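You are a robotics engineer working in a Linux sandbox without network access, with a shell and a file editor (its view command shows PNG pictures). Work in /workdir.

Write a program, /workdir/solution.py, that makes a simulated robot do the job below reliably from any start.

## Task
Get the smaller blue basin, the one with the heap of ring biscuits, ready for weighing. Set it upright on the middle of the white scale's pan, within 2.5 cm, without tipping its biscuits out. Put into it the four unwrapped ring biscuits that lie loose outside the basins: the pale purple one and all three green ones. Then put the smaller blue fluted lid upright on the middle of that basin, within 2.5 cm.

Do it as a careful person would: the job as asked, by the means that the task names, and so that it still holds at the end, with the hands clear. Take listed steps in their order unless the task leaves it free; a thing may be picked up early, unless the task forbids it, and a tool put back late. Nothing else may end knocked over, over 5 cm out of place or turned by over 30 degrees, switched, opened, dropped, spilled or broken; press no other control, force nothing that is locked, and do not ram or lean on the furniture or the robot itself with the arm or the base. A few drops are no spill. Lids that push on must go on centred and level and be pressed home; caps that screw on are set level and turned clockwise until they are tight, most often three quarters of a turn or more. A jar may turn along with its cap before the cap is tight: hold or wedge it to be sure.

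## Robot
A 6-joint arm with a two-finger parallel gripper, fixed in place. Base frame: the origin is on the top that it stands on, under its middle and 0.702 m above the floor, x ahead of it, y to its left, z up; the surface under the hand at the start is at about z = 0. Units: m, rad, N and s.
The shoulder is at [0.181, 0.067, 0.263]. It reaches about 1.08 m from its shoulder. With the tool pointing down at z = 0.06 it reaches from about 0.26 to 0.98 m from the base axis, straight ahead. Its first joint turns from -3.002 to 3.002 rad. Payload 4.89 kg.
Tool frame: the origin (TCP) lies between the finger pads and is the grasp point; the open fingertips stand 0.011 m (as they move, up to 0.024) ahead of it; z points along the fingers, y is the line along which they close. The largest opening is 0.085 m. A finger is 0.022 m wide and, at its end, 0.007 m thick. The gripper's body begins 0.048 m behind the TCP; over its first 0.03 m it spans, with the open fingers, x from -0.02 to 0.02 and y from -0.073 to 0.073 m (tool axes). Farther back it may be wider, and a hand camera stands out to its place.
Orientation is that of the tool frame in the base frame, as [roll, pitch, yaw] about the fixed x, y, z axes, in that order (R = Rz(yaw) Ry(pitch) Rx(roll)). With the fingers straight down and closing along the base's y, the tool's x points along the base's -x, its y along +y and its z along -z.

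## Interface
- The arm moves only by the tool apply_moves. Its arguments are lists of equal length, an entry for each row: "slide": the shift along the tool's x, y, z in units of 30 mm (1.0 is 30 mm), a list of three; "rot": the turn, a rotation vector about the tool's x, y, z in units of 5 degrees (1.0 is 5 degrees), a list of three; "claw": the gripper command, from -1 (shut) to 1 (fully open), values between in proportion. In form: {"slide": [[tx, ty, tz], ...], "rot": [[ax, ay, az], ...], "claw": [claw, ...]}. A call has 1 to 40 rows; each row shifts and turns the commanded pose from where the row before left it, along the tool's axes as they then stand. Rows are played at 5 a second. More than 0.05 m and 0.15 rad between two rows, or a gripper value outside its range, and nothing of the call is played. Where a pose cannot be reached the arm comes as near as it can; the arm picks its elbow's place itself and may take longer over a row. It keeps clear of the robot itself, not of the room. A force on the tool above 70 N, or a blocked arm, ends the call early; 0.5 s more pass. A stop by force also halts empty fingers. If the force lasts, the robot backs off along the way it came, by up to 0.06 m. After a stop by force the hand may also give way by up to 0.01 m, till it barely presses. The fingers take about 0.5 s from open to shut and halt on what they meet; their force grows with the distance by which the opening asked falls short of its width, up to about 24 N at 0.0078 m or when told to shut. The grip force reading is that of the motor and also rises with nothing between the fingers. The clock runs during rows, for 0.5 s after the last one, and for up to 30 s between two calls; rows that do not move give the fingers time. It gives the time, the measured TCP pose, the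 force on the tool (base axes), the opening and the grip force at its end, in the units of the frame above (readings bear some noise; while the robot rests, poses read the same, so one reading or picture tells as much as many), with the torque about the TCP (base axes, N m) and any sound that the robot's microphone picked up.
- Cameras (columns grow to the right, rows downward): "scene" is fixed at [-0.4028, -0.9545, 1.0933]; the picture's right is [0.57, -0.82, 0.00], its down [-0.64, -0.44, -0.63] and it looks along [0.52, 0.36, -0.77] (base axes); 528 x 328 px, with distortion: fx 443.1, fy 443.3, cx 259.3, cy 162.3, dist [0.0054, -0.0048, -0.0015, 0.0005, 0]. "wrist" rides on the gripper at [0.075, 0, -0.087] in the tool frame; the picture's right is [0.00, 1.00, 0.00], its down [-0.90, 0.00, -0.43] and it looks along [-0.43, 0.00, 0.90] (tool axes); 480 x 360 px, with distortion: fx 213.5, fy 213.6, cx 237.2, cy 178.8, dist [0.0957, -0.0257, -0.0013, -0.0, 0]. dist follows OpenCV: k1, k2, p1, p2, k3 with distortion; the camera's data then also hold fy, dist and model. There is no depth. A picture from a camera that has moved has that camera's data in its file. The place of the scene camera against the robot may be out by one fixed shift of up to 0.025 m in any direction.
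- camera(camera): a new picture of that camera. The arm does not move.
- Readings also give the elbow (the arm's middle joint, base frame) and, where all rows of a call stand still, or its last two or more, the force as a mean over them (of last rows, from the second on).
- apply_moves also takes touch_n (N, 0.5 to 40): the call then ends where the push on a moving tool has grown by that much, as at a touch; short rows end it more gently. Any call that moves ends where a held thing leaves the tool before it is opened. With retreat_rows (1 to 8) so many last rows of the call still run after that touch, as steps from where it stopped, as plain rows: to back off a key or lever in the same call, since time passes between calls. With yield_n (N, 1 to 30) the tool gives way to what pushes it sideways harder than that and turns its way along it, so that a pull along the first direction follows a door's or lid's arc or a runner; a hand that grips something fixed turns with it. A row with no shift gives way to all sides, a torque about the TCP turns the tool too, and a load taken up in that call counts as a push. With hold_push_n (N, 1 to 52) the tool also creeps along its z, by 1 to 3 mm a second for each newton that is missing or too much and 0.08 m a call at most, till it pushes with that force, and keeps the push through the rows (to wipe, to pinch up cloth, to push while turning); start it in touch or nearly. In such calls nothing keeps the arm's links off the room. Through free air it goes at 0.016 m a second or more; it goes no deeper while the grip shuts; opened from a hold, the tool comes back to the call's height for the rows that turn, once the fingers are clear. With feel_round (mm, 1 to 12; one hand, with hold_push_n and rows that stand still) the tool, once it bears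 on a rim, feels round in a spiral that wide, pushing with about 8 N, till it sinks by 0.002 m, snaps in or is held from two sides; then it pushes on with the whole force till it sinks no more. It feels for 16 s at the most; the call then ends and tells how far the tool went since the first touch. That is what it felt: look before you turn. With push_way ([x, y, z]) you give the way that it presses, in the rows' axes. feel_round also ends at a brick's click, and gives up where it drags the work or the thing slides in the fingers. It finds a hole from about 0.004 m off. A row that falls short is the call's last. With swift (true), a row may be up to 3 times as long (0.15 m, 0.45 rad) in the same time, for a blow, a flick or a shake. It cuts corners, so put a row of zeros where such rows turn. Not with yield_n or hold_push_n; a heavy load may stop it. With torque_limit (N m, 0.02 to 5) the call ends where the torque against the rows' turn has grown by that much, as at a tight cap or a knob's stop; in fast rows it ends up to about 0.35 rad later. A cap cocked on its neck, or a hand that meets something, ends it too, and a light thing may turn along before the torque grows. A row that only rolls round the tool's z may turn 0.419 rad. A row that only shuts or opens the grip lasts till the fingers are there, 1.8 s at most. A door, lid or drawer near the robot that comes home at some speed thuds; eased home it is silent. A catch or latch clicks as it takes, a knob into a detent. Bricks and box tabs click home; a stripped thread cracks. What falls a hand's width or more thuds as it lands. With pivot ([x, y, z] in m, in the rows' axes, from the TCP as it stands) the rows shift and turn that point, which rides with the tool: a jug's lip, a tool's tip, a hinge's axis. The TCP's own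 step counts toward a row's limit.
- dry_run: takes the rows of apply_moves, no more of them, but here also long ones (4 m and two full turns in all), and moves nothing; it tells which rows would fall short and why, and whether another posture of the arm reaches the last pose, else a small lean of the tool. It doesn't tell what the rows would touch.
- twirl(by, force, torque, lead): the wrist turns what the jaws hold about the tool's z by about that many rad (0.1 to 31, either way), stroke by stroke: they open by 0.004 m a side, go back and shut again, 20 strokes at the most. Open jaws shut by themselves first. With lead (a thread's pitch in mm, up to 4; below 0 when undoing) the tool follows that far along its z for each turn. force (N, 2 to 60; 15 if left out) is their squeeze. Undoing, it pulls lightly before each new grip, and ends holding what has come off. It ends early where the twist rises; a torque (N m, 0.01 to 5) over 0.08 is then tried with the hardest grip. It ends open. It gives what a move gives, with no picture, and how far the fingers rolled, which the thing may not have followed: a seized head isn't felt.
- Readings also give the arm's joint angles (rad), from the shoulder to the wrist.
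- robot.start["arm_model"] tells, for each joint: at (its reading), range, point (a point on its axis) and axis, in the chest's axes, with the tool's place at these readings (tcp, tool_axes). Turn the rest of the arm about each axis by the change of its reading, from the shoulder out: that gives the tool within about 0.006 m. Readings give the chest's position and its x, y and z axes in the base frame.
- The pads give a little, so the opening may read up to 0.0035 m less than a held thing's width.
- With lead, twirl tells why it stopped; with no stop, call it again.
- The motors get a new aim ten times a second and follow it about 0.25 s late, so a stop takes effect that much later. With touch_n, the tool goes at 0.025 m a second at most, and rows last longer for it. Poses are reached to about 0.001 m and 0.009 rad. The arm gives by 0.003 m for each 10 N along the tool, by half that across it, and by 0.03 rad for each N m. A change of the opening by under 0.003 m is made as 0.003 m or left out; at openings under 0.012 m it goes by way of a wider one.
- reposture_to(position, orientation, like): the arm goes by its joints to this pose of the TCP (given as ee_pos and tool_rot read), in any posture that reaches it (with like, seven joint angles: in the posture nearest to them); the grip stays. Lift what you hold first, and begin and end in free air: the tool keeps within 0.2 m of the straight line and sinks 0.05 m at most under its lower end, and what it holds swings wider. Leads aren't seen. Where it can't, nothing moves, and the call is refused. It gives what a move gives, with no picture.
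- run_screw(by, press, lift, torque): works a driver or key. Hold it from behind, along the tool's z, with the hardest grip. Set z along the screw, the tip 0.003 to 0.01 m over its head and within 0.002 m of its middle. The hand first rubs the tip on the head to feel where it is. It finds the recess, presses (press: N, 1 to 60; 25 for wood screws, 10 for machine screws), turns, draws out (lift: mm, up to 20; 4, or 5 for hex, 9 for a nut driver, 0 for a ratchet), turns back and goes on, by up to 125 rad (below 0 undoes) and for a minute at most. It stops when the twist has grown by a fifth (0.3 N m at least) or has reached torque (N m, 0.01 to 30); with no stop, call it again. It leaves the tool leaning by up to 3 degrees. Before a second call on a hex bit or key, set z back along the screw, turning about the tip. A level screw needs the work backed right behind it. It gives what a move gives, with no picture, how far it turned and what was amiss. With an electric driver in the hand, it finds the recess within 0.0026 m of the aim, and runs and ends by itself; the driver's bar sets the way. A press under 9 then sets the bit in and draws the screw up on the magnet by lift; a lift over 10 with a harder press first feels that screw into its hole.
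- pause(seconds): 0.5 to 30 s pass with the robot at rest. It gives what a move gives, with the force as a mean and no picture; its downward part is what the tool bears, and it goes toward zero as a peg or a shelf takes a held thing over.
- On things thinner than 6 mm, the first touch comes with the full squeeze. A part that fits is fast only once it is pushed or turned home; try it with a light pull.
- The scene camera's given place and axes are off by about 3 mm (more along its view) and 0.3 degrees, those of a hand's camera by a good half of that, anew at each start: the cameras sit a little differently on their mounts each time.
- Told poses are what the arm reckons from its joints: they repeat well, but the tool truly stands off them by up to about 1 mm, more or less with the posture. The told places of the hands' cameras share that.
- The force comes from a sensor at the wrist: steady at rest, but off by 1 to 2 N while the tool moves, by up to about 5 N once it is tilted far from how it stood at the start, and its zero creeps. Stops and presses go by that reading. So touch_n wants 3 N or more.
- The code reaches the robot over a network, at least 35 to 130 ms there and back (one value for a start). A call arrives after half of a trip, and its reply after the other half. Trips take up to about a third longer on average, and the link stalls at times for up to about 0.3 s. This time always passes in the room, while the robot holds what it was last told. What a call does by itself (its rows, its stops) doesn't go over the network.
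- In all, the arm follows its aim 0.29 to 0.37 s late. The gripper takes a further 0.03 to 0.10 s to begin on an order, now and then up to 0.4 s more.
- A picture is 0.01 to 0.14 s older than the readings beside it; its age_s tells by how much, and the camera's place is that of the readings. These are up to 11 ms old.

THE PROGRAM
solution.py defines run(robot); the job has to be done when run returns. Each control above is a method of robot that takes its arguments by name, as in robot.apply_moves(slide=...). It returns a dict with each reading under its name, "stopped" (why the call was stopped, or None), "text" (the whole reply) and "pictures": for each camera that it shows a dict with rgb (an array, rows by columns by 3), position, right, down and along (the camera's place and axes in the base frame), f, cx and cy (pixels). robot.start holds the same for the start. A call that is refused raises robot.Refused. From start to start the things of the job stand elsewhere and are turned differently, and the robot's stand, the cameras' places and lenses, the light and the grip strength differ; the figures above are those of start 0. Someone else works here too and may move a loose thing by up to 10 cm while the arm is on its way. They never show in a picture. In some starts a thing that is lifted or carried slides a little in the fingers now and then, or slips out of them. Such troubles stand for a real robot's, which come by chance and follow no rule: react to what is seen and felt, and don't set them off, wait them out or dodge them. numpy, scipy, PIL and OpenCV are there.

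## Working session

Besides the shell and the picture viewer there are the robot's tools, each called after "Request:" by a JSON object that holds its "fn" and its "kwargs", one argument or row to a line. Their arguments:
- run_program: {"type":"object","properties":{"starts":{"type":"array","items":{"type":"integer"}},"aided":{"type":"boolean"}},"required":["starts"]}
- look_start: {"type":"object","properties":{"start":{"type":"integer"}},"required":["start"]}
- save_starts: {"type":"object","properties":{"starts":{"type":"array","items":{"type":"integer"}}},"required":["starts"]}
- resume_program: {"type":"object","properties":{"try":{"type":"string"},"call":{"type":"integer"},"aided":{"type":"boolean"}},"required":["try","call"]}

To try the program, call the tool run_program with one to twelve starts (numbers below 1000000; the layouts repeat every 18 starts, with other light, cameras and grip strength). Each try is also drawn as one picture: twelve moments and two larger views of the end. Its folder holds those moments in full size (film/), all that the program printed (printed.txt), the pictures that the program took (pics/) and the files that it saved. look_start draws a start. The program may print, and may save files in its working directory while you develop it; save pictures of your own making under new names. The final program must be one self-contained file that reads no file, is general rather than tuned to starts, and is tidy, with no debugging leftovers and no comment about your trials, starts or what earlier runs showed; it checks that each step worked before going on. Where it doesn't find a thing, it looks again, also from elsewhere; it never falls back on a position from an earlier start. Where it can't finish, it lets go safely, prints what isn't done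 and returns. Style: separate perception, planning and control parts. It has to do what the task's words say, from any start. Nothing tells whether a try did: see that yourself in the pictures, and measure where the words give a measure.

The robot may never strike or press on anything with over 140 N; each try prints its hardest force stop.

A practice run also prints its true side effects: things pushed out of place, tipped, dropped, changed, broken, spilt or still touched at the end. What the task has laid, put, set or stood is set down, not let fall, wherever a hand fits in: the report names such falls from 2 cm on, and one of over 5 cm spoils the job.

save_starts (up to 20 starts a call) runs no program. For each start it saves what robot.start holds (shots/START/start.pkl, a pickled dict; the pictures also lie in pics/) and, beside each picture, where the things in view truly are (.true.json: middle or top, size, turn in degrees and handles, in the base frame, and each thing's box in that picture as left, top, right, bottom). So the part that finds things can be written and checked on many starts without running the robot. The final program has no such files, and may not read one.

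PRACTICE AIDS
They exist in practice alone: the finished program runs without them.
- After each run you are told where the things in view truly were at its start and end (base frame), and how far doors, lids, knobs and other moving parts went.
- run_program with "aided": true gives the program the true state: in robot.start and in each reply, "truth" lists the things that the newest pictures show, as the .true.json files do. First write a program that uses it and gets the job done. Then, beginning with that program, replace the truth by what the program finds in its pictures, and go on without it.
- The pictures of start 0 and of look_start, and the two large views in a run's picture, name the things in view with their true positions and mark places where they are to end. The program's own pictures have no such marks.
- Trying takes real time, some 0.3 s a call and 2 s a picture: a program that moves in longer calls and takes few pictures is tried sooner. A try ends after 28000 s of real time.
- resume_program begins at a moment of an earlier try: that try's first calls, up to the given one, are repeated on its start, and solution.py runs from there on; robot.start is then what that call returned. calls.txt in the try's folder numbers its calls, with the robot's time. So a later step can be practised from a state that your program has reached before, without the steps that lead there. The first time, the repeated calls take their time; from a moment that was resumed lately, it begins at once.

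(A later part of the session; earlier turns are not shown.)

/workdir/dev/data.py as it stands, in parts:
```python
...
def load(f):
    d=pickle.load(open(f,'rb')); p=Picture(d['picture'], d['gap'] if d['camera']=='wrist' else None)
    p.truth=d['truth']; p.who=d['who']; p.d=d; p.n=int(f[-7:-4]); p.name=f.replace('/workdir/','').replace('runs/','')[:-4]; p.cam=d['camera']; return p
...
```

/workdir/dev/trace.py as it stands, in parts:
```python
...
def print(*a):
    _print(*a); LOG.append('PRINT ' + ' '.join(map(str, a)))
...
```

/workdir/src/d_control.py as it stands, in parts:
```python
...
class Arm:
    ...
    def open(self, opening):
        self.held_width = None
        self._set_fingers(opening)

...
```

Request:
{"fn": "run_program", "kwargs": {
  "starts": [500213,500004,500023,500042,500061,500080,500099,500118,500137]
}}

```text
start 500213: the program ran to its end; ended at 351 s after 214 calls; force stops 0; side effects: none; picture: runs/065_start500213/film.png
truly, at the start (base frame, m): small serving basin middle [0.343, -0.371, 0.034], turned 135.0 degrees; scale pan top [0.124, -0.765, 0.043], turned 16.0 degrees; ring biscuit middle [0.422, -0.504, 0.007], turned 22.0 degrees; ring biscuit middle [0.522, -0.413, 0.008], turned 39.0 degrees; ring biscuit middle [0.106, -0.537, 0.014], turned 170.0 degrees; ring biscuit middle [0.57, -0.345, 0.008], turned 178.0 degrees; small fluted lid middle [0.3, -0.695, 0.028], turned 132.0 degrees
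truly, at the end (base frame, m): small serving basin middle [0.125, -0.776, 0.077], turned 15.0 degrees; small fluted lid middle [0.126, -0.773, 0.125], turned -165.0 degrees; digital scale middle [0.128, -0.78, 0.024], turned 16.0 degrees; rubber scrap middle [0.129, -0.602, 0.008], turned 135.0 degrees; wallet flap middle [-0.027, -0.772, 0.026], turned to -0.0 degrees (shut 0.0, open 175.0); paper receipt middle [-0.029, -0.742, 0.019], its own corners [[0.012, -0.724, 0.019], [-0.018, -0.698, 0.019], [-0.07, -0.759, 0.019], [-0.039, -0.785, 0.019]], 100% lying open; leather wallet middle [-0.03, -0.775, 0.013], turned 132.0 degrees; ring biscuit packet middle [-0.002, -0.889, 0.015], turned 144.0 degrees; ring biscuit packet middle [0.01, -0.93, 0.026], turned -171.0 degrees; phone neck holder middle [0.14, -1.038, 0.015], turned 135.0 degrees; four-ring packet middle [0.372, -0.585, 0.012], turned 132.0 degrees; ring biscuit packet middle [-0.051, -0.891, 0.023], turned -172.0 degrees; ring biscuit packet middle [-0.073, -0.857, 0.023], turned 173.0 degrees; full carrier bag middle [0.48, -0.617, 0.029], turned 123.0 degrees
truly, parts that move: scale tare key slides from 0 (shut) to 2 (open) mm: -0 at the start, -0 to -0 on the way, -0 at the end; scale power key slides from 0 (shut) to 2 (open) mm: -0 at the start, -0 to -0 on the way, -0 at the end; wallet flap turns from 0 (shut) to 175 (open) degrees: -0 at the start, -0 to -0 on the way, -0 at the end
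The job is done.

start 500004: the program ran to its end; ended at 341 s after 221 calls; force stops 0; side effects: none; picture: runs/065_start500004/film.png
truly, at the start (base frame, m): small serving basin middle [0.379, -0.406, 0.034], turned 135.0 degrees; scale pan top [0.16, -0.8, 0.043], turned 16.0 degrees; ring biscuit middle [0.578, -0.38, 0.007], turned -92.0 degrees; ring biscuit middle [0.674, -0.535, 0.008], turned -13.0 degrees; ring biscuit middle [0.187, -0.581, 0.014], turned 149.0 degrees; ring biscuit middle [0.478, -0.485, 0.008], turned 17.0 degrees; small fluted lid middle [0.335, -0.73, 0.028], turned 132.0 degrees; ring biscuit middle [0.42, -0.403, 0.025], turned 81.0 degrees; ring biscuit middle [0.376, -0.429, 0.03], turned 149.0 degrees; ring biscuit middle [0.349, -0.404, 0.026], turned -145.0 degrees; ring biscuit middle [0.428, -0.388, 0.011], turned 129.0 degrees; ring biscuit middle [0.394, -0.415, 0.017], turned -118.0 degrees; ring biscuit middle [0.369, -0.397, 0.011], turned -74.0 degrees; ring biscuit middle [0.335, -0.412, 0.011], turned 32.0 degrees; ring biscuit middle [0.317, -0.427, 0.019], turned -38.0 degrees; ring biscuit middle [0.361, -0.452, 0.011], turned -28.0 degrees
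truly, at the end (base frame, m): small serving basin middle [0.161, -0.8, 0.077], turned -164.0 degrees; small fluted lid middle [0.162, -0.802, 0.125], turned -163.0 degrees; digital scale middle [0.164, -0.815, 0.024], turned 16.0 degrees; scale power key middle [0.135, -0.902, 0.033], slid to -0.0 (shut 0.0, open 0.002); wallet flap middle [0.009, -0.807, 0.026], turned to -0.0 degrees (shut 0.0, open 175.0); paper receipt middle [0.007, -0.777, 0.019], its own corners [[0.048, -0.759, 0.019], [0.017, -0.733, 0.019], [-0.035, -0.795, 0.019], [-0.004, -0.82, 0.019]], 100% lying open; leather wallet middle [0.005, -0.81, 0.013], turned 132.0 degrees; ring biscuit packet middle [0.034, -0.925, 0.015], turned 144.0 degrees; ring biscuit packet middle [0.045, -0.965, 0.026], turned -171.0 degrees; phone neck holder middle [0.175, -1.073, 0.015], turned 135.0 degrees; ring biscuit packet middle [-0.016, -0.927, 0.023], turned -172.0 degrees; four-ring packet middle [0.41, -0.618, 0.012], turned 131.0 degrees; full carrier bag middle [0.518, -0.65, 0.029], turned 123.0 degrees; ring biscuit packet middle [-0.001, -1.092, 0.015], turned 149.0 degrees
truly, parts that move: scale tare key slides from 0 (shut) to 2 (open) mm: -0 at the start, -0 to -0 on the way, -0 at the end; scale power key slides from 0 (shut) to 2 (open) mm: -0 at the start, -0 to -0 on the way, -0 at the end; wallet flap turns from 0 (shut) to 175 (open) degrees: -0 at the start, -0 to -0 on the way, -0 at the end
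The job is done.

start 500023: the program ran to its end; ended at 316 s after 208 calls; force stops 0; side effects: none; picture: runs/065_start500023/film.png
truly, at the start (base frame, m): small serving basin middle [0.343, -0.442, 0.034], turned 135.0 degrees; scale pan top [0.124, -0.836, 0.043], turned 16.0 degrees; ring biscuit middle [0.414, -0.537, 0.007], turned -92.0 degrees; ring biscuit middle [0.571, -0.539, 0.008], turned -64.0 degrees; ring biscuit middle [0.219, -0.559, 0.014], turned 93.0 degrees; ring biscuit middle [0.524, -0.469, 0.008], turned 112.0 degrees; small fluted lid middle [0.3, -0.766, 0.028], turned 132.0 degrees; ring biscuit middle [0.385, -0.439, 0.025], turned 81.0 degrees; ring biscuit middle [0.393, -0.424, 0.011], turned 129.0 degrees; ring biscuit middle [0.359, -0.45, 0.017], turned -118.0 degrees; ring biscuit middle [0.341, -0.465, 0.03], turned 149.0 degrees; ring biscuit middle [0.313, -0.439, 0.026], turned -145.0 degrees; ring biscuit middle [0.333, -0.433, 0.011], turned -74.0 degrees; ring biscuit middle [0.3, -0.448, 0.011], turned 32.0 degrees; ring biscuit middle [0.325, -0.488, 0.011], turned -28.0 degrees; four-ring packet middle [0.371, -0.657, 0.012], turned 128.0 degrees
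truly, at the end (base frame, m): small serving basin middle [0.118, -0.836, 0.077], turned -164.0 degrees; small fluted lid middle [0.116, -0.836, 0.125], turned -163.0 degrees; scale power key middle [0.1, -0.938, 0.033], slid to -0.0 (shut 0.0, open 0.002); digital scale middle [0.129, -0.851, 0.024], turned 16.0 degrees; wallet flap middle [-0.027, -0.843, 0.026], turned to -0.0 degrees (shut 0.0, open 175.0); paper receipt middle [-0.029, -0.812, 0.019], its own corners [[0.012, -0.794, 0.019], [-0.018, -0.769, 0.019], [-0.07, -0.83, 0.019], [-0.039, -0.856, 0.019]], 100% lying open; leather wallet middle [-0.03, -0.846, 0.013], turned 132.0 degrees; ring biscuit packet middle [-0.002, -0.96, 0.015], turned 144.0 degrees; ring biscuit packet middle [0.01, -1.001, 0.026], turned -171.0 degrees; ring biscuit packet middle [-0.073, -0.927, 0.023], turned 173.0 degrees; ring biscuit packet middle [-0.068, -1.036, 0.045], turned -128.0 degrees; ring biscuit packet middle [-0.064, -1.026, 0.029], turned 169.0 degrees; four-ring packet middle [-0.111, -0.976, 0.03], turned 156.0 degrees; four-ring packet middle [-0.129, -0.944, 0.014], turned 133.0 degrees; phone neck holder middle [0.14, -1.109, 0.015], turned 135.0 degrees; four-ring packet middle [-0.176, -0.988, 0.043], turned -159.0 degrees
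truly, parts that move: scale tare key slides from 0 (shut) to 2 (open) mm: -0 at the start, -0 to -0 on the way, -0 at the end; scale power key slides from 0 (shut) to 2 (open) mm: -0 at the start, -0 to -0 on the way, -0 at the end; wallet flap turns from 0 (shut) to 175 (open) degrees: -0 at the start, -0 to -0 on the way, -0 at the end
The job is done.

start 500042: the program ran to its end; ended at 326 s after 210 calls; force stops 0; side effects: none; picture: runs/065_start500042/film.png
truly, at the start (base frame, m): small serving basin middle [0.414, -0.442, 0.034], turned 135.0 degrees; scale pan top [0.195, -0.836, 0.043], turned 16.0 degrees; ring biscuit middle [0.494, -0.571, 0.007], turned -124.0 degrees; ring biscuit middle [0.622, -0.491, 0.008], turned -71.0 degrees; ring biscuit middle [0.239, -0.506, 0.014], turned 114.0 degrees; ring biscuit middle [0.6, -0.421, 0.008], turned -55.0 degrees; small fluted lid middle [0.371, -0.766, 0.028], turned 132.0 degrees; ring biscuit middle [0.352, -0.462, 0.019], turned -38.0 degrees; ring biscuit middle [0.384, -0.439, 0.026], turned -145.0 degrees; ring biscuit middle [0.412, -0.465, 0.03], turned 149.0 degrees; ring biscuit middle [0.37, -0.448, 0.011], turned 32.0 degrees; ring biscuit middle [0.396, -0.488, 0.011], turned -28.0 degrees; crumpled film bag middle [0.131, -0.46, 0.008], its own corners [[0.121, -0.392, 0.008], [0.067, -0.436, 0.009], [0.137, -0.522, 0.007], [0.191, -0.478, 0.007]], 100% lying open; ring biscuit middle [0.404, -0.433, 0.011], turned -74.0 degrees; ring biscuit middle [0.43, -0.45, 0.017], turned -118.0 degrees; ring biscuit middle [0.455, -0.439, 0.025], turned 81.0 degrees
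truly, at the end (base frame, m): small serving basin middle [0.193, -0.833, 0.077], turned -163.0 degrees; small fluted lid middle [0.195, -0.831, 0.125], turned -163.0 degrees; digital scale middle [0.199, -0.851, 0.024], turned 16.0 degrees; scale tare key middle [0.27, -0.909, 0.033], slid to -0.0 (shut 0.0, open 0.002); rubber scrap middle [0.2, -0.673, 0.008], turned 135.0 degrees; wallet flap middle [0.044, -0.843, 0.026], turned to -0.0 degrees (shut 0.0, open 175.0); paper receipt middle [0.042, -0.812, 0.019], its own corners [[0.083, -0.794, 0.019], [0.052, -0.769, 0.019], [0.001, -0.83, 0.019], [0.031, -0.856, 0.019]], 100% lying open; ring biscuit packet middle [0.069, -0.96, 0.015], turned 144.0 degrees; ring biscuit packet middle [0.081, -1.001, 0.026], turned -171.0 degrees; four-ring packet middle [0.445, -0.653, 0.012], turned 129.0 degrees; ring biscuit packet middle [0.019, -0.962, 0.023], turned -172.0 degrees; ring biscuit packet middle [-0.003, -0.927, 0.023], turned 173.0 degrees; phone neck holder middle [0.211, -1.109, 0.015], turned 135.0 degrees; full carrier bag middle [0.554, -0.685, 0.029], turned 122.0 degrees; ring biscuit packet middle [0.007, -1.026, 0.029], turned 169.0 degrees; four-ring packet middle [-0.041, -0.976, 0.03], turned 156.0 degrees
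truly, parts that move: scale tare key slides from 0 (shut) to 2 (open) mm: -0 at the start, -0 to -0 on the way, -0 at the end; wallet flap turns from 0 (shut) to 175 (open) degrees: -0 at the start, -0 to -0 on the way, -0 at the end
The job is done.

start 500061: the program ran to its end; ended at 348 s after 212 calls; force stops 0; side effects: none; picture: runs/065_start500061/film.png
truly, at the start (base frame, m): small serving basin middle [0.414, -0.442, 0.034], turned 135.0 degrees; scale pan top [0.195, -0.836, 0.043], turned 16.0 degrees; ring biscuit middle [0.484, -0.571, 0.007], turned 66.0 degrees; ring biscuit middle [0.767, -0.583, 0.008], turned -179.0 degrees; ring biscuit middle [0.081, -0.601, 0.014], turned -31.0 degrees; ring biscuit middle [0.541, -0.493, 0.008], turned -161.0 degrees; small fluted lid middle [0.371, -0.766, 0.028], turned 132.0 degrees; ring biscuit middle [0.384, -0.439, 0.026], turned -145.0 degrees; ring biscuit middle [0.412, -0.465, 0.03], turned 149.0 degrees; ring biscuit middle [0.455, -0.439, 0.025], turned 81.0 degrees; ring biscuit middle [0.404, -0.433, 0.011], turned -74.0 degrees; ring biscuit middle [0.43, -0.45, 0.017], turned -118.0 degrees; ring biscuit middle [0.352, -0.462, 0.019], turned -38.0 degrees; ring biscuit middle [0.37, -0.448, 0.011], turned 32.0 degrees; ring biscuit middle [0.464, -0.424, 0.011], turned 129.0 degrees; ring biscuit middle [0.396, -0.488, 0.011], turned -28.0 degrees
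truly, at the end (base frame, m): small serving basin middle [0.193, -0.844, 0.077], turned -164.0 degrees; small fluted lid middle [0.194, -0.846, 0.125], turned -165.0 degrees; digital scale middle [0.199, -0.851, 0.024], turned 16.0 degrees; scale tare key middle [0.27, -0.909, 0.033], slid to -0.0 (shut 0.0, open 0.002); rubber scrap middle [0.2, -0.673, 0.008], turned 135.0 degrees; wallet flap middle [0.044, -0.843, 0.026], turned to -0.0 degrees (shut 0.0, open 175.0); paper receipt middle [0.042, -0.812, 0.019], its own corners [[0.083, -0.794, 0.019], [0.052, -0.769, 0.019], [0.001, -0.83, 0.019], [0.031, -0.856, 0.019]], 100% lying open; leather wallet middle [0.04, -0.846, 0.013], turned 132.0 degrees; ring biscuit packet middle [0.069, -0.96, 0.015], turned 144.0 degrees; ring biscuit packet middle [0.081, -1.001, 0.026], turned -171.0 degrees; ring biscuit packet middle [-0.003, -0.927, 0.023], turned 173.0 degrees; ring biscuit packet middle [0.019, -0.962, 0.023], turned -172.0 degrees; four-ring packet middle [0.443, -0.656, 0.012], turned 132.0 degrees; phone neck holder middle [0.211, -1.109, 0.015], turned 135.0 degrees; ring biscuit packet middle [0.003, -1.036, 0.045], turned -128.0 degrees; ring biscuit packet middle [0.007, -1.026, 0.029], turned 169.0 degrees
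truly, parts that move: scale tare key slides from 0 (shut) to 2 (open) mm: -0 at the start, -0 to -0 on the way, -0 at the end; scale power key slides from 0 (shut) to 2 (open) mm: -0 at the start, -0 to -0 on the way, -0 at the end; wallet flap turns from 0 (shut) to 175 (open) degrees: -0 at the start, -0 to -0 on the way, -0 at the end
The job is done.

start 500080: the program ran to its end; ended at 337 s after 221 calls; force stops 0; side effects: none; picture: runs/065_start500080/film.png
truly, at the start (base frame, m): small serving basin middle [0.414, -0.442, 0.034], turned 135.0 degrees; scale pan top [0.195, -0.836, 0.043], turned 16.0 degrees; ring biscuit middle [0.545, -0.523, 0.007], turned -137.0 degrees; ring biscuit middle [0.738, -0.643, 0.008], turned 171.0 degrees; ring biscuit middle [0.236, -0.602, 0.014], turned -126.0 degrees; ring biscuit middle [0.566, -0.335, 0.008], turned -118.0 degrees; small fluted lid middle [0.371, -0.766, 0.028], turned 132.0 degrees; ring biscuit middle [0.412, -0.465, 0.03], turned 149.0 degrees; ring biscuit middle [0.384, -0.439, 0.026], turned -145.0 degrees; ring biscuit middle [0.455, -0.439, 0.025], turned 81.0 degrees; ring biscuit middle [0.43, -0.45, 0.017], turned -118.0 degrees; ring biscuit middle [0.404, -0.433, 0.011], turned -74.0 degrees; ring biscuit middle [0.352, -0.462, 0.019], turned -38.0 degrees; ring biscuit middle [0.37, -0.448, 0.011], turned 32.0 degrees; ring biscuit middle [0.464, -0.424, 0.011], turned 129.0 degrees; ring biscuit middle [0.396, -0.488, 0.011], turned -28.0 degrees
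truly, at the end (base frame, m): small serving basin middle [0.191, -0.839, 0.077], turned -164.0 degrees; small fluted lid middle [0.193, -0.838, 0.125], turned -165.0 degrees; digital scale middle [0.199, -0.851, 0.024], turned 16.0 degrees; scale tare key middle [0.27, -0.909, 0.033], slid to -0.0 (shut 0.0, open 0.002); rubber scrap middle [0.2, -0.673, 0.008], turned 135.0 degrees; wallet flap middle [0.044, -0.843, 0.026], turned to -0.0 degrees (shut 0.0, open 175.0); paper receipt middle [0.042, -0.812, 0.019], its own corners [[0.083, -0.794, 0.019], [0.052, -0.769, 0.019], [0.001, -0.83, 0.019], [0.031, -0.856, 0.019]], 100% lying open; ring biscuit packet middle [0.069, -0.96, 0.015], turned 144.0 degrees; ring biscuit packet middle [0.081, -1.001, 0.026], turned -171.0 degrees; four-ring packet middle [0.445, -0.654, 0.012], turned 131.0 degrees; ring biscuit packet middle [0.019, -0.962, 0.023], turned -172.0 degrees; phone neck holder middle [0.211, -1.109, 0.015], turned 135.0 degrees; ring biscuit packet middle [-0.003, -0.927, 0.023], turned 173.0 degrees; full carrier bag middle [0.552, -0.687, 0.029], turned 123.0 degrees; ring biscuit packet middle [0.003, -1.036, 0.045], turned -128.0 degrees; ring biscuit packet middle [0.007, -1.026, 0.029], turned 169.0 degrees
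truly, parts that move: scale tare key slides from 0 (shut) to 2 (open) mm: -0 at the start, -0 to -0 on the way, -0 at the end; wallet flap turns from 0 (shut) to 175 (open) degrees: -0 at the start, -0 to -0 on the way, -0 at the end; scale power key slides from 0 (shut) to 2 (open) mm: -0 at the start, -0 to -0 on the way, -0 at the end
The job is done.

start 500099: the program ran to its end; ended at 370 s after 221 calls; force stops 0; side effects: none; picture: runs/065_start500099/film.png
truly, at the start (base frame, m): small serving basin middle [0.414, -0.442, 0.034], turned 135.0 degrees; scale pan top [0.195, -0.836, 0.043], turned 16.0 degrees; ring biscuit middle [0.543, -0.485, 0.007], turned 63.0 degrees; ring biscuit middle [0.702, -0.53, 0.008], turned 157.0 degrees; ring biscuit middle [0.112, -0.561, 0.014], turned -85.0 degrees; ring biscuit middle [0.598, -0.425, 0.008], turned -36.0 degrees; small fluted lid middle [0.371, -0.766, 0.028], turned 132.0 degrees; ring biscuit middle [0.352, -0.462, 0.019], turned -38.0 degrees; ring biscuit middle [0.384, -0.439, 0.026], turned -145.0 degrees; crumpled film bag middle [0.131, -0.46, 0.008], its own corners [[0.121, -0.392, 0.008], [0.067, -0.436, 0.009], [0.137, -0.522, 0.007], [0.191, -0.478, 0.007]], 100% lying open; ring biscuit middle [0.412, -0.465, 0.03], turned 149.0 degrees; ring biscuit middle [0.37, -0.448, 0.011], turned 32.0 degrees; ring biscuit middle [0.396, -0.488, 0.011], turned -28.0 degrees; rubber scrap middle [0.2, -0.673, 0.008], turned 135.0 degrees; ring biscuit middle [0.404, -0.433, 0.011], turned -74.0 degrees; ring biscuit middle [0.43, -0.45, 0.017], turned -118.0 degrees
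truly, at the end (base frame, m): small serving basin middle [0.196, -0.835, 0.077], turned -164.0 degrees; small fluted lid middle [0.198, -0.836, 0.125], turned -165.0 degrees; scale tare key middle [0.27, -0.909, 0.033], slid to -0.0 (shut 0.0, open 0.002); digital scale middle [0.199, -0.851, 0.024], turned 16.0 degrees; rubber scrap middle [0.2, -0.673, 0.008], turned 135.0 degrees; wallet flap middle [0.044, -0.843, 0.026], turned to -0.0 degrees (shut 0.0, open 175.0); paper receipt middle [0.042, -0.812, 0.019], its own corners [[0.083, -0.794, 0.019], [0.052, -0.769, 0.019], [0.001, -0.83, 0.019], [0.031, -0.856, 0.019]], 100% lying open; leather wallet middle [0.04, -0.846, 0.013], turned 132.0 degrees; ring biscuit packet middle [0.069, -0.96, 0.015], turned 144.0 degrees; ring biscuit packet middle [0.081, -1.001, 0.026], turned -171.0 degrees; phone neck holder middle [0.211, -1.109, 0.015], turned 135.0 degrees; ring biscuit packet middle [0.019, -0.962, 0.023], turned -172.0 degrees; ring biscuit packet middle [-0.003, -0.927, 0.023], turned 173.0 degrees; four-ring packet middle [0.444, -0.655, 0.012], turned 132.0 degrees; full carrier bag middle [0.553, -0.685, 0.029], turned 123.0 degrees; four-ring packet middle [-0.01, -1.006, 0.014], turned 166.0 degrees
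truly, parts that move: wallet flap turns from 0 (shut) to 175 (open) degrees: -0 at the start, -0 to -0 on the way, -0 at the end; scale power key slides from 0 (shut) to 2 (open) mm: -0 at the start, -0 to -0 on the way, -0 at the end; scale tare key slides from 0 (shut) to 2 (open) mm: -0 at the start, -0 to -0 on the way, -0 at the end
The job is done.

start 500118: the program ran to its end; ended at 344 s after 218 calls; force stops 0; side effects: none; picture: runs/065_start500118/film.png
truly, at the start (base frame, m): small serving basin middle [0.555, -0.019, 0.034], turned -180.0 degrees; scale pan top [0.679, -0.453, 0.043], turned 61.0 degrees; ring biscuit middle [0.675, 0.022, 0.007], turned -156.0 degrees; ring biscuit middle [0.797, 0.095, 0.008], turned -68.0 degrees; ring biscuit middle [0.344, -0.302, 0.014], turned -123.0 degrees; ring biscuit middle [0.602, 0.161, 0.008], turned -43.0 degrees; small fluted lid middle [0.753, -0.28, 0.028], turned 177.0 degrees; ring biscuit middle [0.582, 0.012, 0.025], turned 126.0 degrees; ring biscuit middle [0.532, -0.039, 0.026], turned -100.0 degrees; ring biscuit middle [0.578, 0.028, 0.011], turned 174.0 degrees; ring biscuit middle [0.542, -0.02, 0.011], turned -29.0 degrees; ring biscuit middle [0.57, -0.038, 0.03], turned -166.0 degrees; ring biscuit middle [0.572, -0.015, 0.017], turned -73.0 degrees; ring biscuit middle [0.529, -0.055, 0.011], turned 77.0 degrees; ring biscuit middle [0.526, -0.078, 0.019], turned 7.0 degrees; ring biscuit middle [0.575, -0.065, 0.011], turned 17.0 degrees
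truly, at the end (base frame, m): small serving basin middle [0.675, -0.461, 0.077], turned -118.0 degrees; small fluted lid middle [0.676, -0.459, 0.125], turned -118.0 degrees; scale tare key middle [0.783, -0.453, 0.033], slid to -0.0 (shut 0.0, open 0.002); digital scale middle [0.692, -0.462, 0.024], turned 62.0 degrees; wallet flap middle [0.577, -0.565, 0.026], turned to -0.0 degrees (shut 0.0, open 175.0); paper receipt middle [0.554, -0.545, 0.019], its own corners [[0.57, -0.503, 0.019], [0.531, -0.507, 0.019], [0.538, -0.586, 0.019], [0.577, -0.583, 0.019]], 100% lying open; leather wallet middle [0.577, -0.569, 0.013], turned 177.0 degrees; ring biscuit packet middle [0.678, -0.63, 0.015], turned -171.0 degrees; ring biscuit packet middle [0.715, -0.651, 0.026], turned -126.0 degrees; phone neck holder middle [0.883, -0.635, 0.015], turned -180.0 degrees; ring biscuit packet middle [0.644, -0.667, 0.023], turned -127.0 degrees; ring biscuit packet middle [0.604, -0.658, 0.023], turned -142.0 degrees; four-ring packet middle [0.726, -0.151, 0.012], turned 174.0 degrees; full carrier bag middle [0.826, -0.097, 0.029], turned 168.0 degrees; four-ring packet middle [0.576, -0.709, 0.014], turned 178.0 degrees; ring biscuit packet middle [0.772, -0.773, 0.015], turned -166.0 degrees
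truly, parts that move: scale tare key slides from 0 (shut) to 2 (open) mm: -0 at the start, -0 to -0 on the way, -0 at the end; scale power key slides from 0 (shut) to 2 (open) mm: -0 at the start, -0 to -0 on the way, -0 at the end; wallet flap turns from 0 (shut) to 175 (open) degrees: -0 at the start, -0 to -0 on the way, -0 at the end
The job is done.

start 500137: the program ran to its end; ended at 394 s after 247 calls; force stops 0; side effects: none; picture: runs/065_start500137/film.png
truly, at the start (base frame, m): small serving basin middle [0.355, -0.019, 0.034], turned -180.0 degrees; scale pan top [0.479, -0.453, 0.043], turned 61.0 degrees; ring biscuit middle [0.5, -0.03, 0.007], turned 180.0 degrees; ring biscuit middle [0.534, 0.061, 0.008], turned -91.0 degrees; ring biscuit middle [0.243, -0.568, 0.014], turned 71.0 degrees; ring biscuit middle [0.478, 0.162, 0.008], turned -86.0 degrees; small fluted lid middle [0.553, -0.28, 0.028], turned 177.0 degrees; lid middle [0.82, 0.08, 0.059], turned -90.0 degrees
truly, at the end (base frame, m): small serving basin middle [0.479, -0.458, 0.077], turned -116.0 degrees; small fluted lid middle [0.477, -0.457, 0.125], turned 64.0 degrees; digital scale middle [0.493, -0.461, 0.024], turned 61.0 degrees; wallet flap middle [0.377, -0.565, 0.026], turned to -0.0 degrees (shut 0.0, open 175.0); paper receipt middle [0.354, -0.545, 0.019], its own corners [[0.37, -0.503, 0.019], [0.331, -0.507, 0.019], [0.338, -0.586, 0.019], [0.377, -0.583, 0.019]], 100% lying open; leather wallet middle [0.377, -0.569, 0.013], turned 177.0 degrees; scale tare key middle [0.584, -0.452, 0.033], slid to -0.0 (shut 0.0, open 0.002); ring biscuit packet middle [0.478, -0.63, 0.015], turned -171.0 degrees; ring biscuit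 packet middle [0.404, -0.658, 0.023], turned -142.0 degrees; ring biscuit packet middle [0.515, -0.651, 0.026], turned -126.0 degrees; ring biscuit packet middle [0.444, -0.667, 0.023], turned -127.0 degrees; ring biscuit packet middle [0.485, -0.731, 0.045], turned -83.0 degrees; rubber scrap middle [0.367, -0.334, 0.008], turned 180.0 degrees; four-ring packet middle [0.411, -0.719, 0.03], turned -159.0 degrees; ring biscuit packet middle [0.48, -0.721, 0.029], turned -146.0 degrees; four-ring packet middle [0.376, -0.709, 0.014], turned 178.0 degrees
truly, parts that move: scale tare key slides from 0 (shut) to 2 (open) mm: -0 at the start, -0 to -0 on the way, -0 at the end; scale power key slides from 0 (shut) to 2 (open) mm: -0 at the start, -0 to -0 on the way, -0 at the end; wallet flap turns from 0 (shut) to 175 (open) degrees: -0 at the start, -0 to -0 on the way, -0 at the end
Looking again, as what is held has slid in the fingers.
The job is done.
```

```bash
cd /workdir; cmp solution.py dev/final_v6.py && echo same; cat dev/sheet.py; cat dev/basins.py; ls runs | tail -12
```

```text
same
import sys,glob,json,cv2,numpy as np
tiles=[]
for d in sorted(sum([glob.glob('/workdir/runs/'+p+'_*') for p in sys.argv[2:]],[]),key=lambda d:int(d.split('start')[1])):
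    P=sorted(glob.glob(d+'/pics/*_wrist.png'))
    im=cv2.imread(P[-10]); 
    t=cv2.resize(im[35:235,140:340],None,fx=2.1,fy=2.1,interpolation=cv2.INTER_CUBIC)
    cv2.putText(t,d.split('/')[-1],(4,16),0,0.55,(0,255,255),2); tiles.append(t)
while len(tiles)%3: tiles.append(np.zeros_like(tiles[0]))
cv2.imwrite(sys.argv[1],np.vstack([np.hstack(tiles[k:k+3]) for k in range(0,len(tiles),3)]))
# every close look into the basin on the scale, of one run
import sys,glob,json,cv2,numpy as np
def looks(d,pan):
    out=[]
    for f in sorted(glob.glob(d+'/pics/*_wrist.json')):
        c=json.load(open(f)); p=np.array(c['position']); a=np.array(c['along'])
        t=np.array([*pan,0.06]); v=t-p; R=np.array([c['right'],c['down'],c['along']]); q=R@v
        u=q[:2]/q[2]*c['f']+(c['cx'],c['cy'])
        if 0.27<p[2]<0.36 and abs(u[0]-240)<45 and 100<u[1]<165:
            im=cv2.imread(f[:-5]+'.png'); x,y=int(u[0]),int(u[1])
            tile=cv2.resize(im[y-55:y+55,x-64:x+64],None,fx=2.5,fy=2.5,interpolation=cv2.INTER_CUBIC)
            cv2.putText(tile,d[-6:]+' '+f.split('/')[-1][:3],(4,16),0,0.55,(0,255,255),2); out.append(tile)
    return out
rows=[]
for d,x,y in zip(*[iter(sys.argv[2:])]*3):
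    L=looks('/workdir/runs/'+d,(float(x),float(y)))[1::2]; print(d,len(L))
    L=L[1:5]; L+=[np.zeros_like(L[0])]*(4-len(L)); rows.append(np.hstack(L))
cv2.imwrite(sys.argv[1],np.vstack(rows))
064_start500289
064_start500308
064_start500327
065_start500004
065_start500023
065_start500042
065_start500061
065_start500080
065_start500099
065_start500118
065_start500137
065_start500213
```

```bash
cd /workdir; python3 dev/sheet.py view/s065.png 065
```

```text
(no output)
```

View /workdir/view/s065.png

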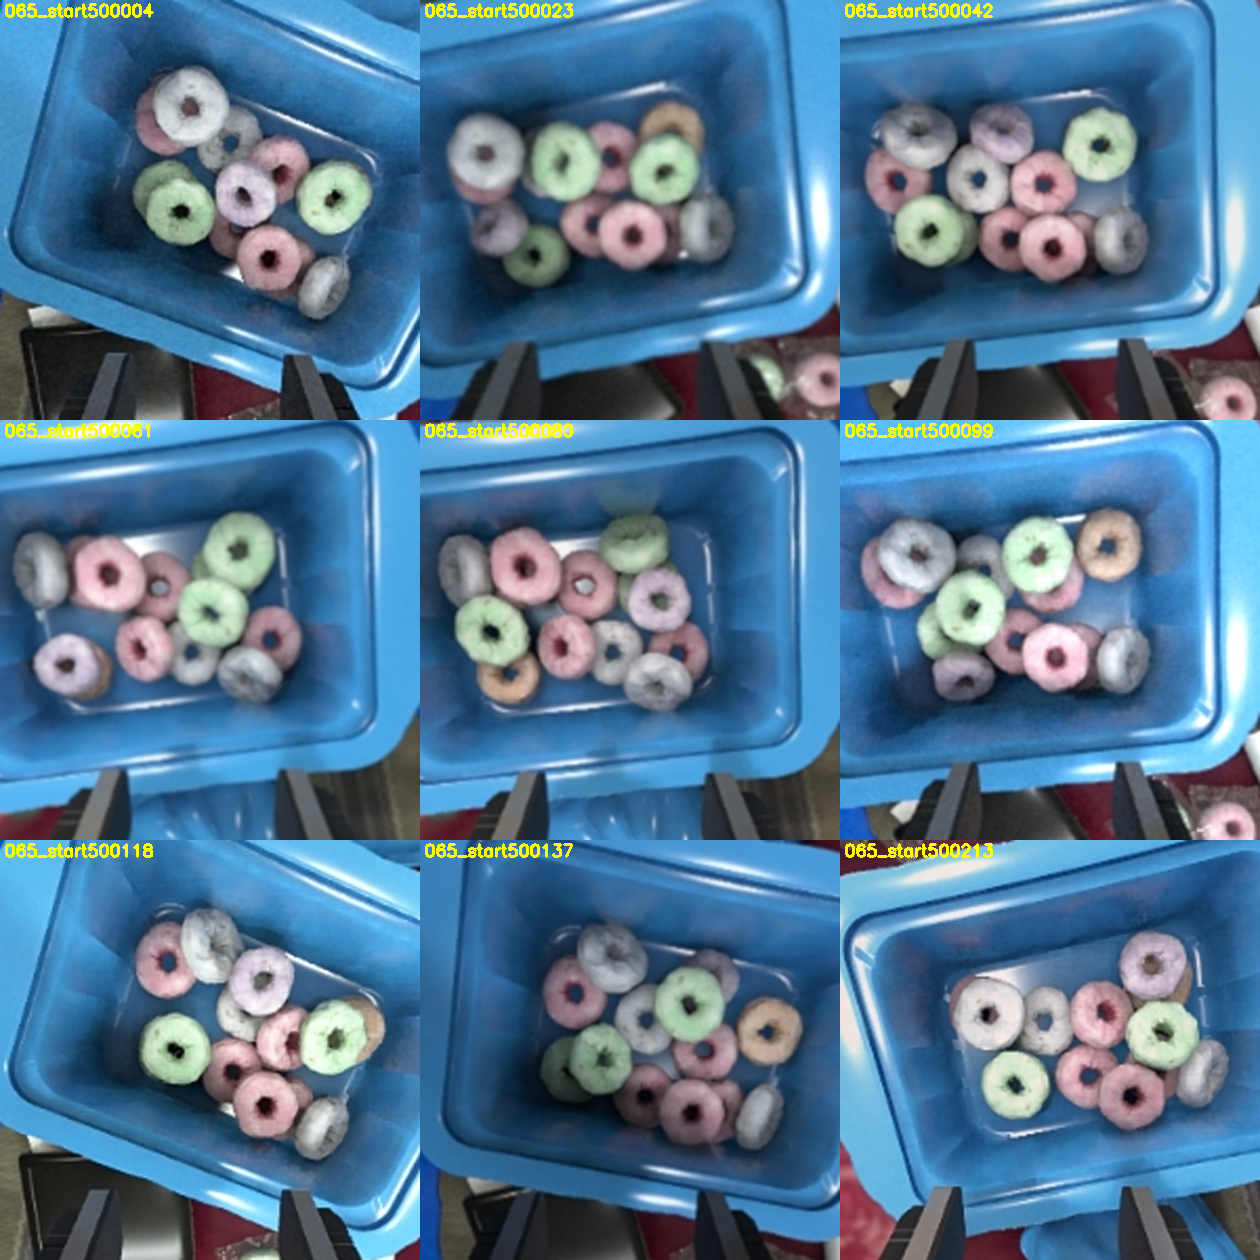

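```bash
cd /workdir; ls runs/065_start500118; cat runs/065_start500118/printed.txt; cat runs/065_start500213/printed.txt; grep -h -i -E "basin|scale" runs/065_start500118/*.txt | head -10; cat dev/report.py | head -30
```

```text
calls.txt
film
film.png
pics
printed.txt
solution.py
The job is done.
The job is done.
import sys,re,glob
for d in sorted(glob.glob('/workdir/runs/'+sys.argv[1]+'_*'),key=lambda d:int(d.split('start')[1])):
    try: L=open(d+'/log.txt').read().split('\n')
    except FileNotFoundError: print(d,'no log'); continue
    print('==',d.split('/')[-1], 'lid tries', sum('put_lid_on_basin>_set_down>feel' in l for l in L), 'dry', sum(' DRY ' in l for l in L))
    for k,l in enumerate(L):
        if l.startswith('PRINT') and 'is done' not in l: print('   ',L[k-1][:170]); print('   ',l)
        if 'set_basin_on_scale\', \'glance' in l: print(L[k+1][:150])
        if re.search(r'thud|crack|click',l): print('    SOUND',l[:40],l[-80:])
    # truth of the rings at the last look into the basin, and gaps while carrying
    import pickle, numpy as np
    best=0
    for f in sorted(glob.glob(d+'/p*.pkl'))[-14:]:
        T=pickle.load(open(f,'rb'))['truth'] or []
        b=[t for t in T if t['name']=='small serving basin']
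        if b: best=max(best,sum(t['name']=='ring biscuit' and np.linalg.norm(np.subtract(t['centre'],b[0]['centre'])[:2])<0.09 and t['centre'][2]>0.045 for t in T))
    gaps=[float(re.search(r'gap=([\d.]+)',l).group(1)) for l in L if 'grip_gently' in l]
    sq=[float(re.search(r'sq=([\d.]+)',l).group(1)) for l in L if 'grip_gently' in l]
    print('    rings seen in basin',best,'grips',gaps,sq)
```

```bash
cd /workdir; python3 - <<'E'
import glob,json,numpy as np
for s in (500118,500213):
    f=sorted(glob.glob(f'runs/065_start{s}/pics/*_wrist.json'))[-10]
    c=json.load(open(f)); p=np.array(c['position']); R=np.array([c['right'],c['down'],c['along']])
    u=np.array([(240-c['cx'])/c['f'],(132-c['cy'])/c['f'],1]); d=R.T@u
    print(s,p+d*(0.06-p[2])/d[2])
E
```

```text
500118 [ 0.65688441 -0.45947449  0.06      ]
500213 [ 0.12749326 -0.79165768  0.06      ]
```

```bash
cd /workdir; python3 dev/basins.py view/b065.png 065_start500118 0.657 -0.459 065_start500213 0.127 -0.792
```

```text
065_start500118 6
065_start500213 6
```

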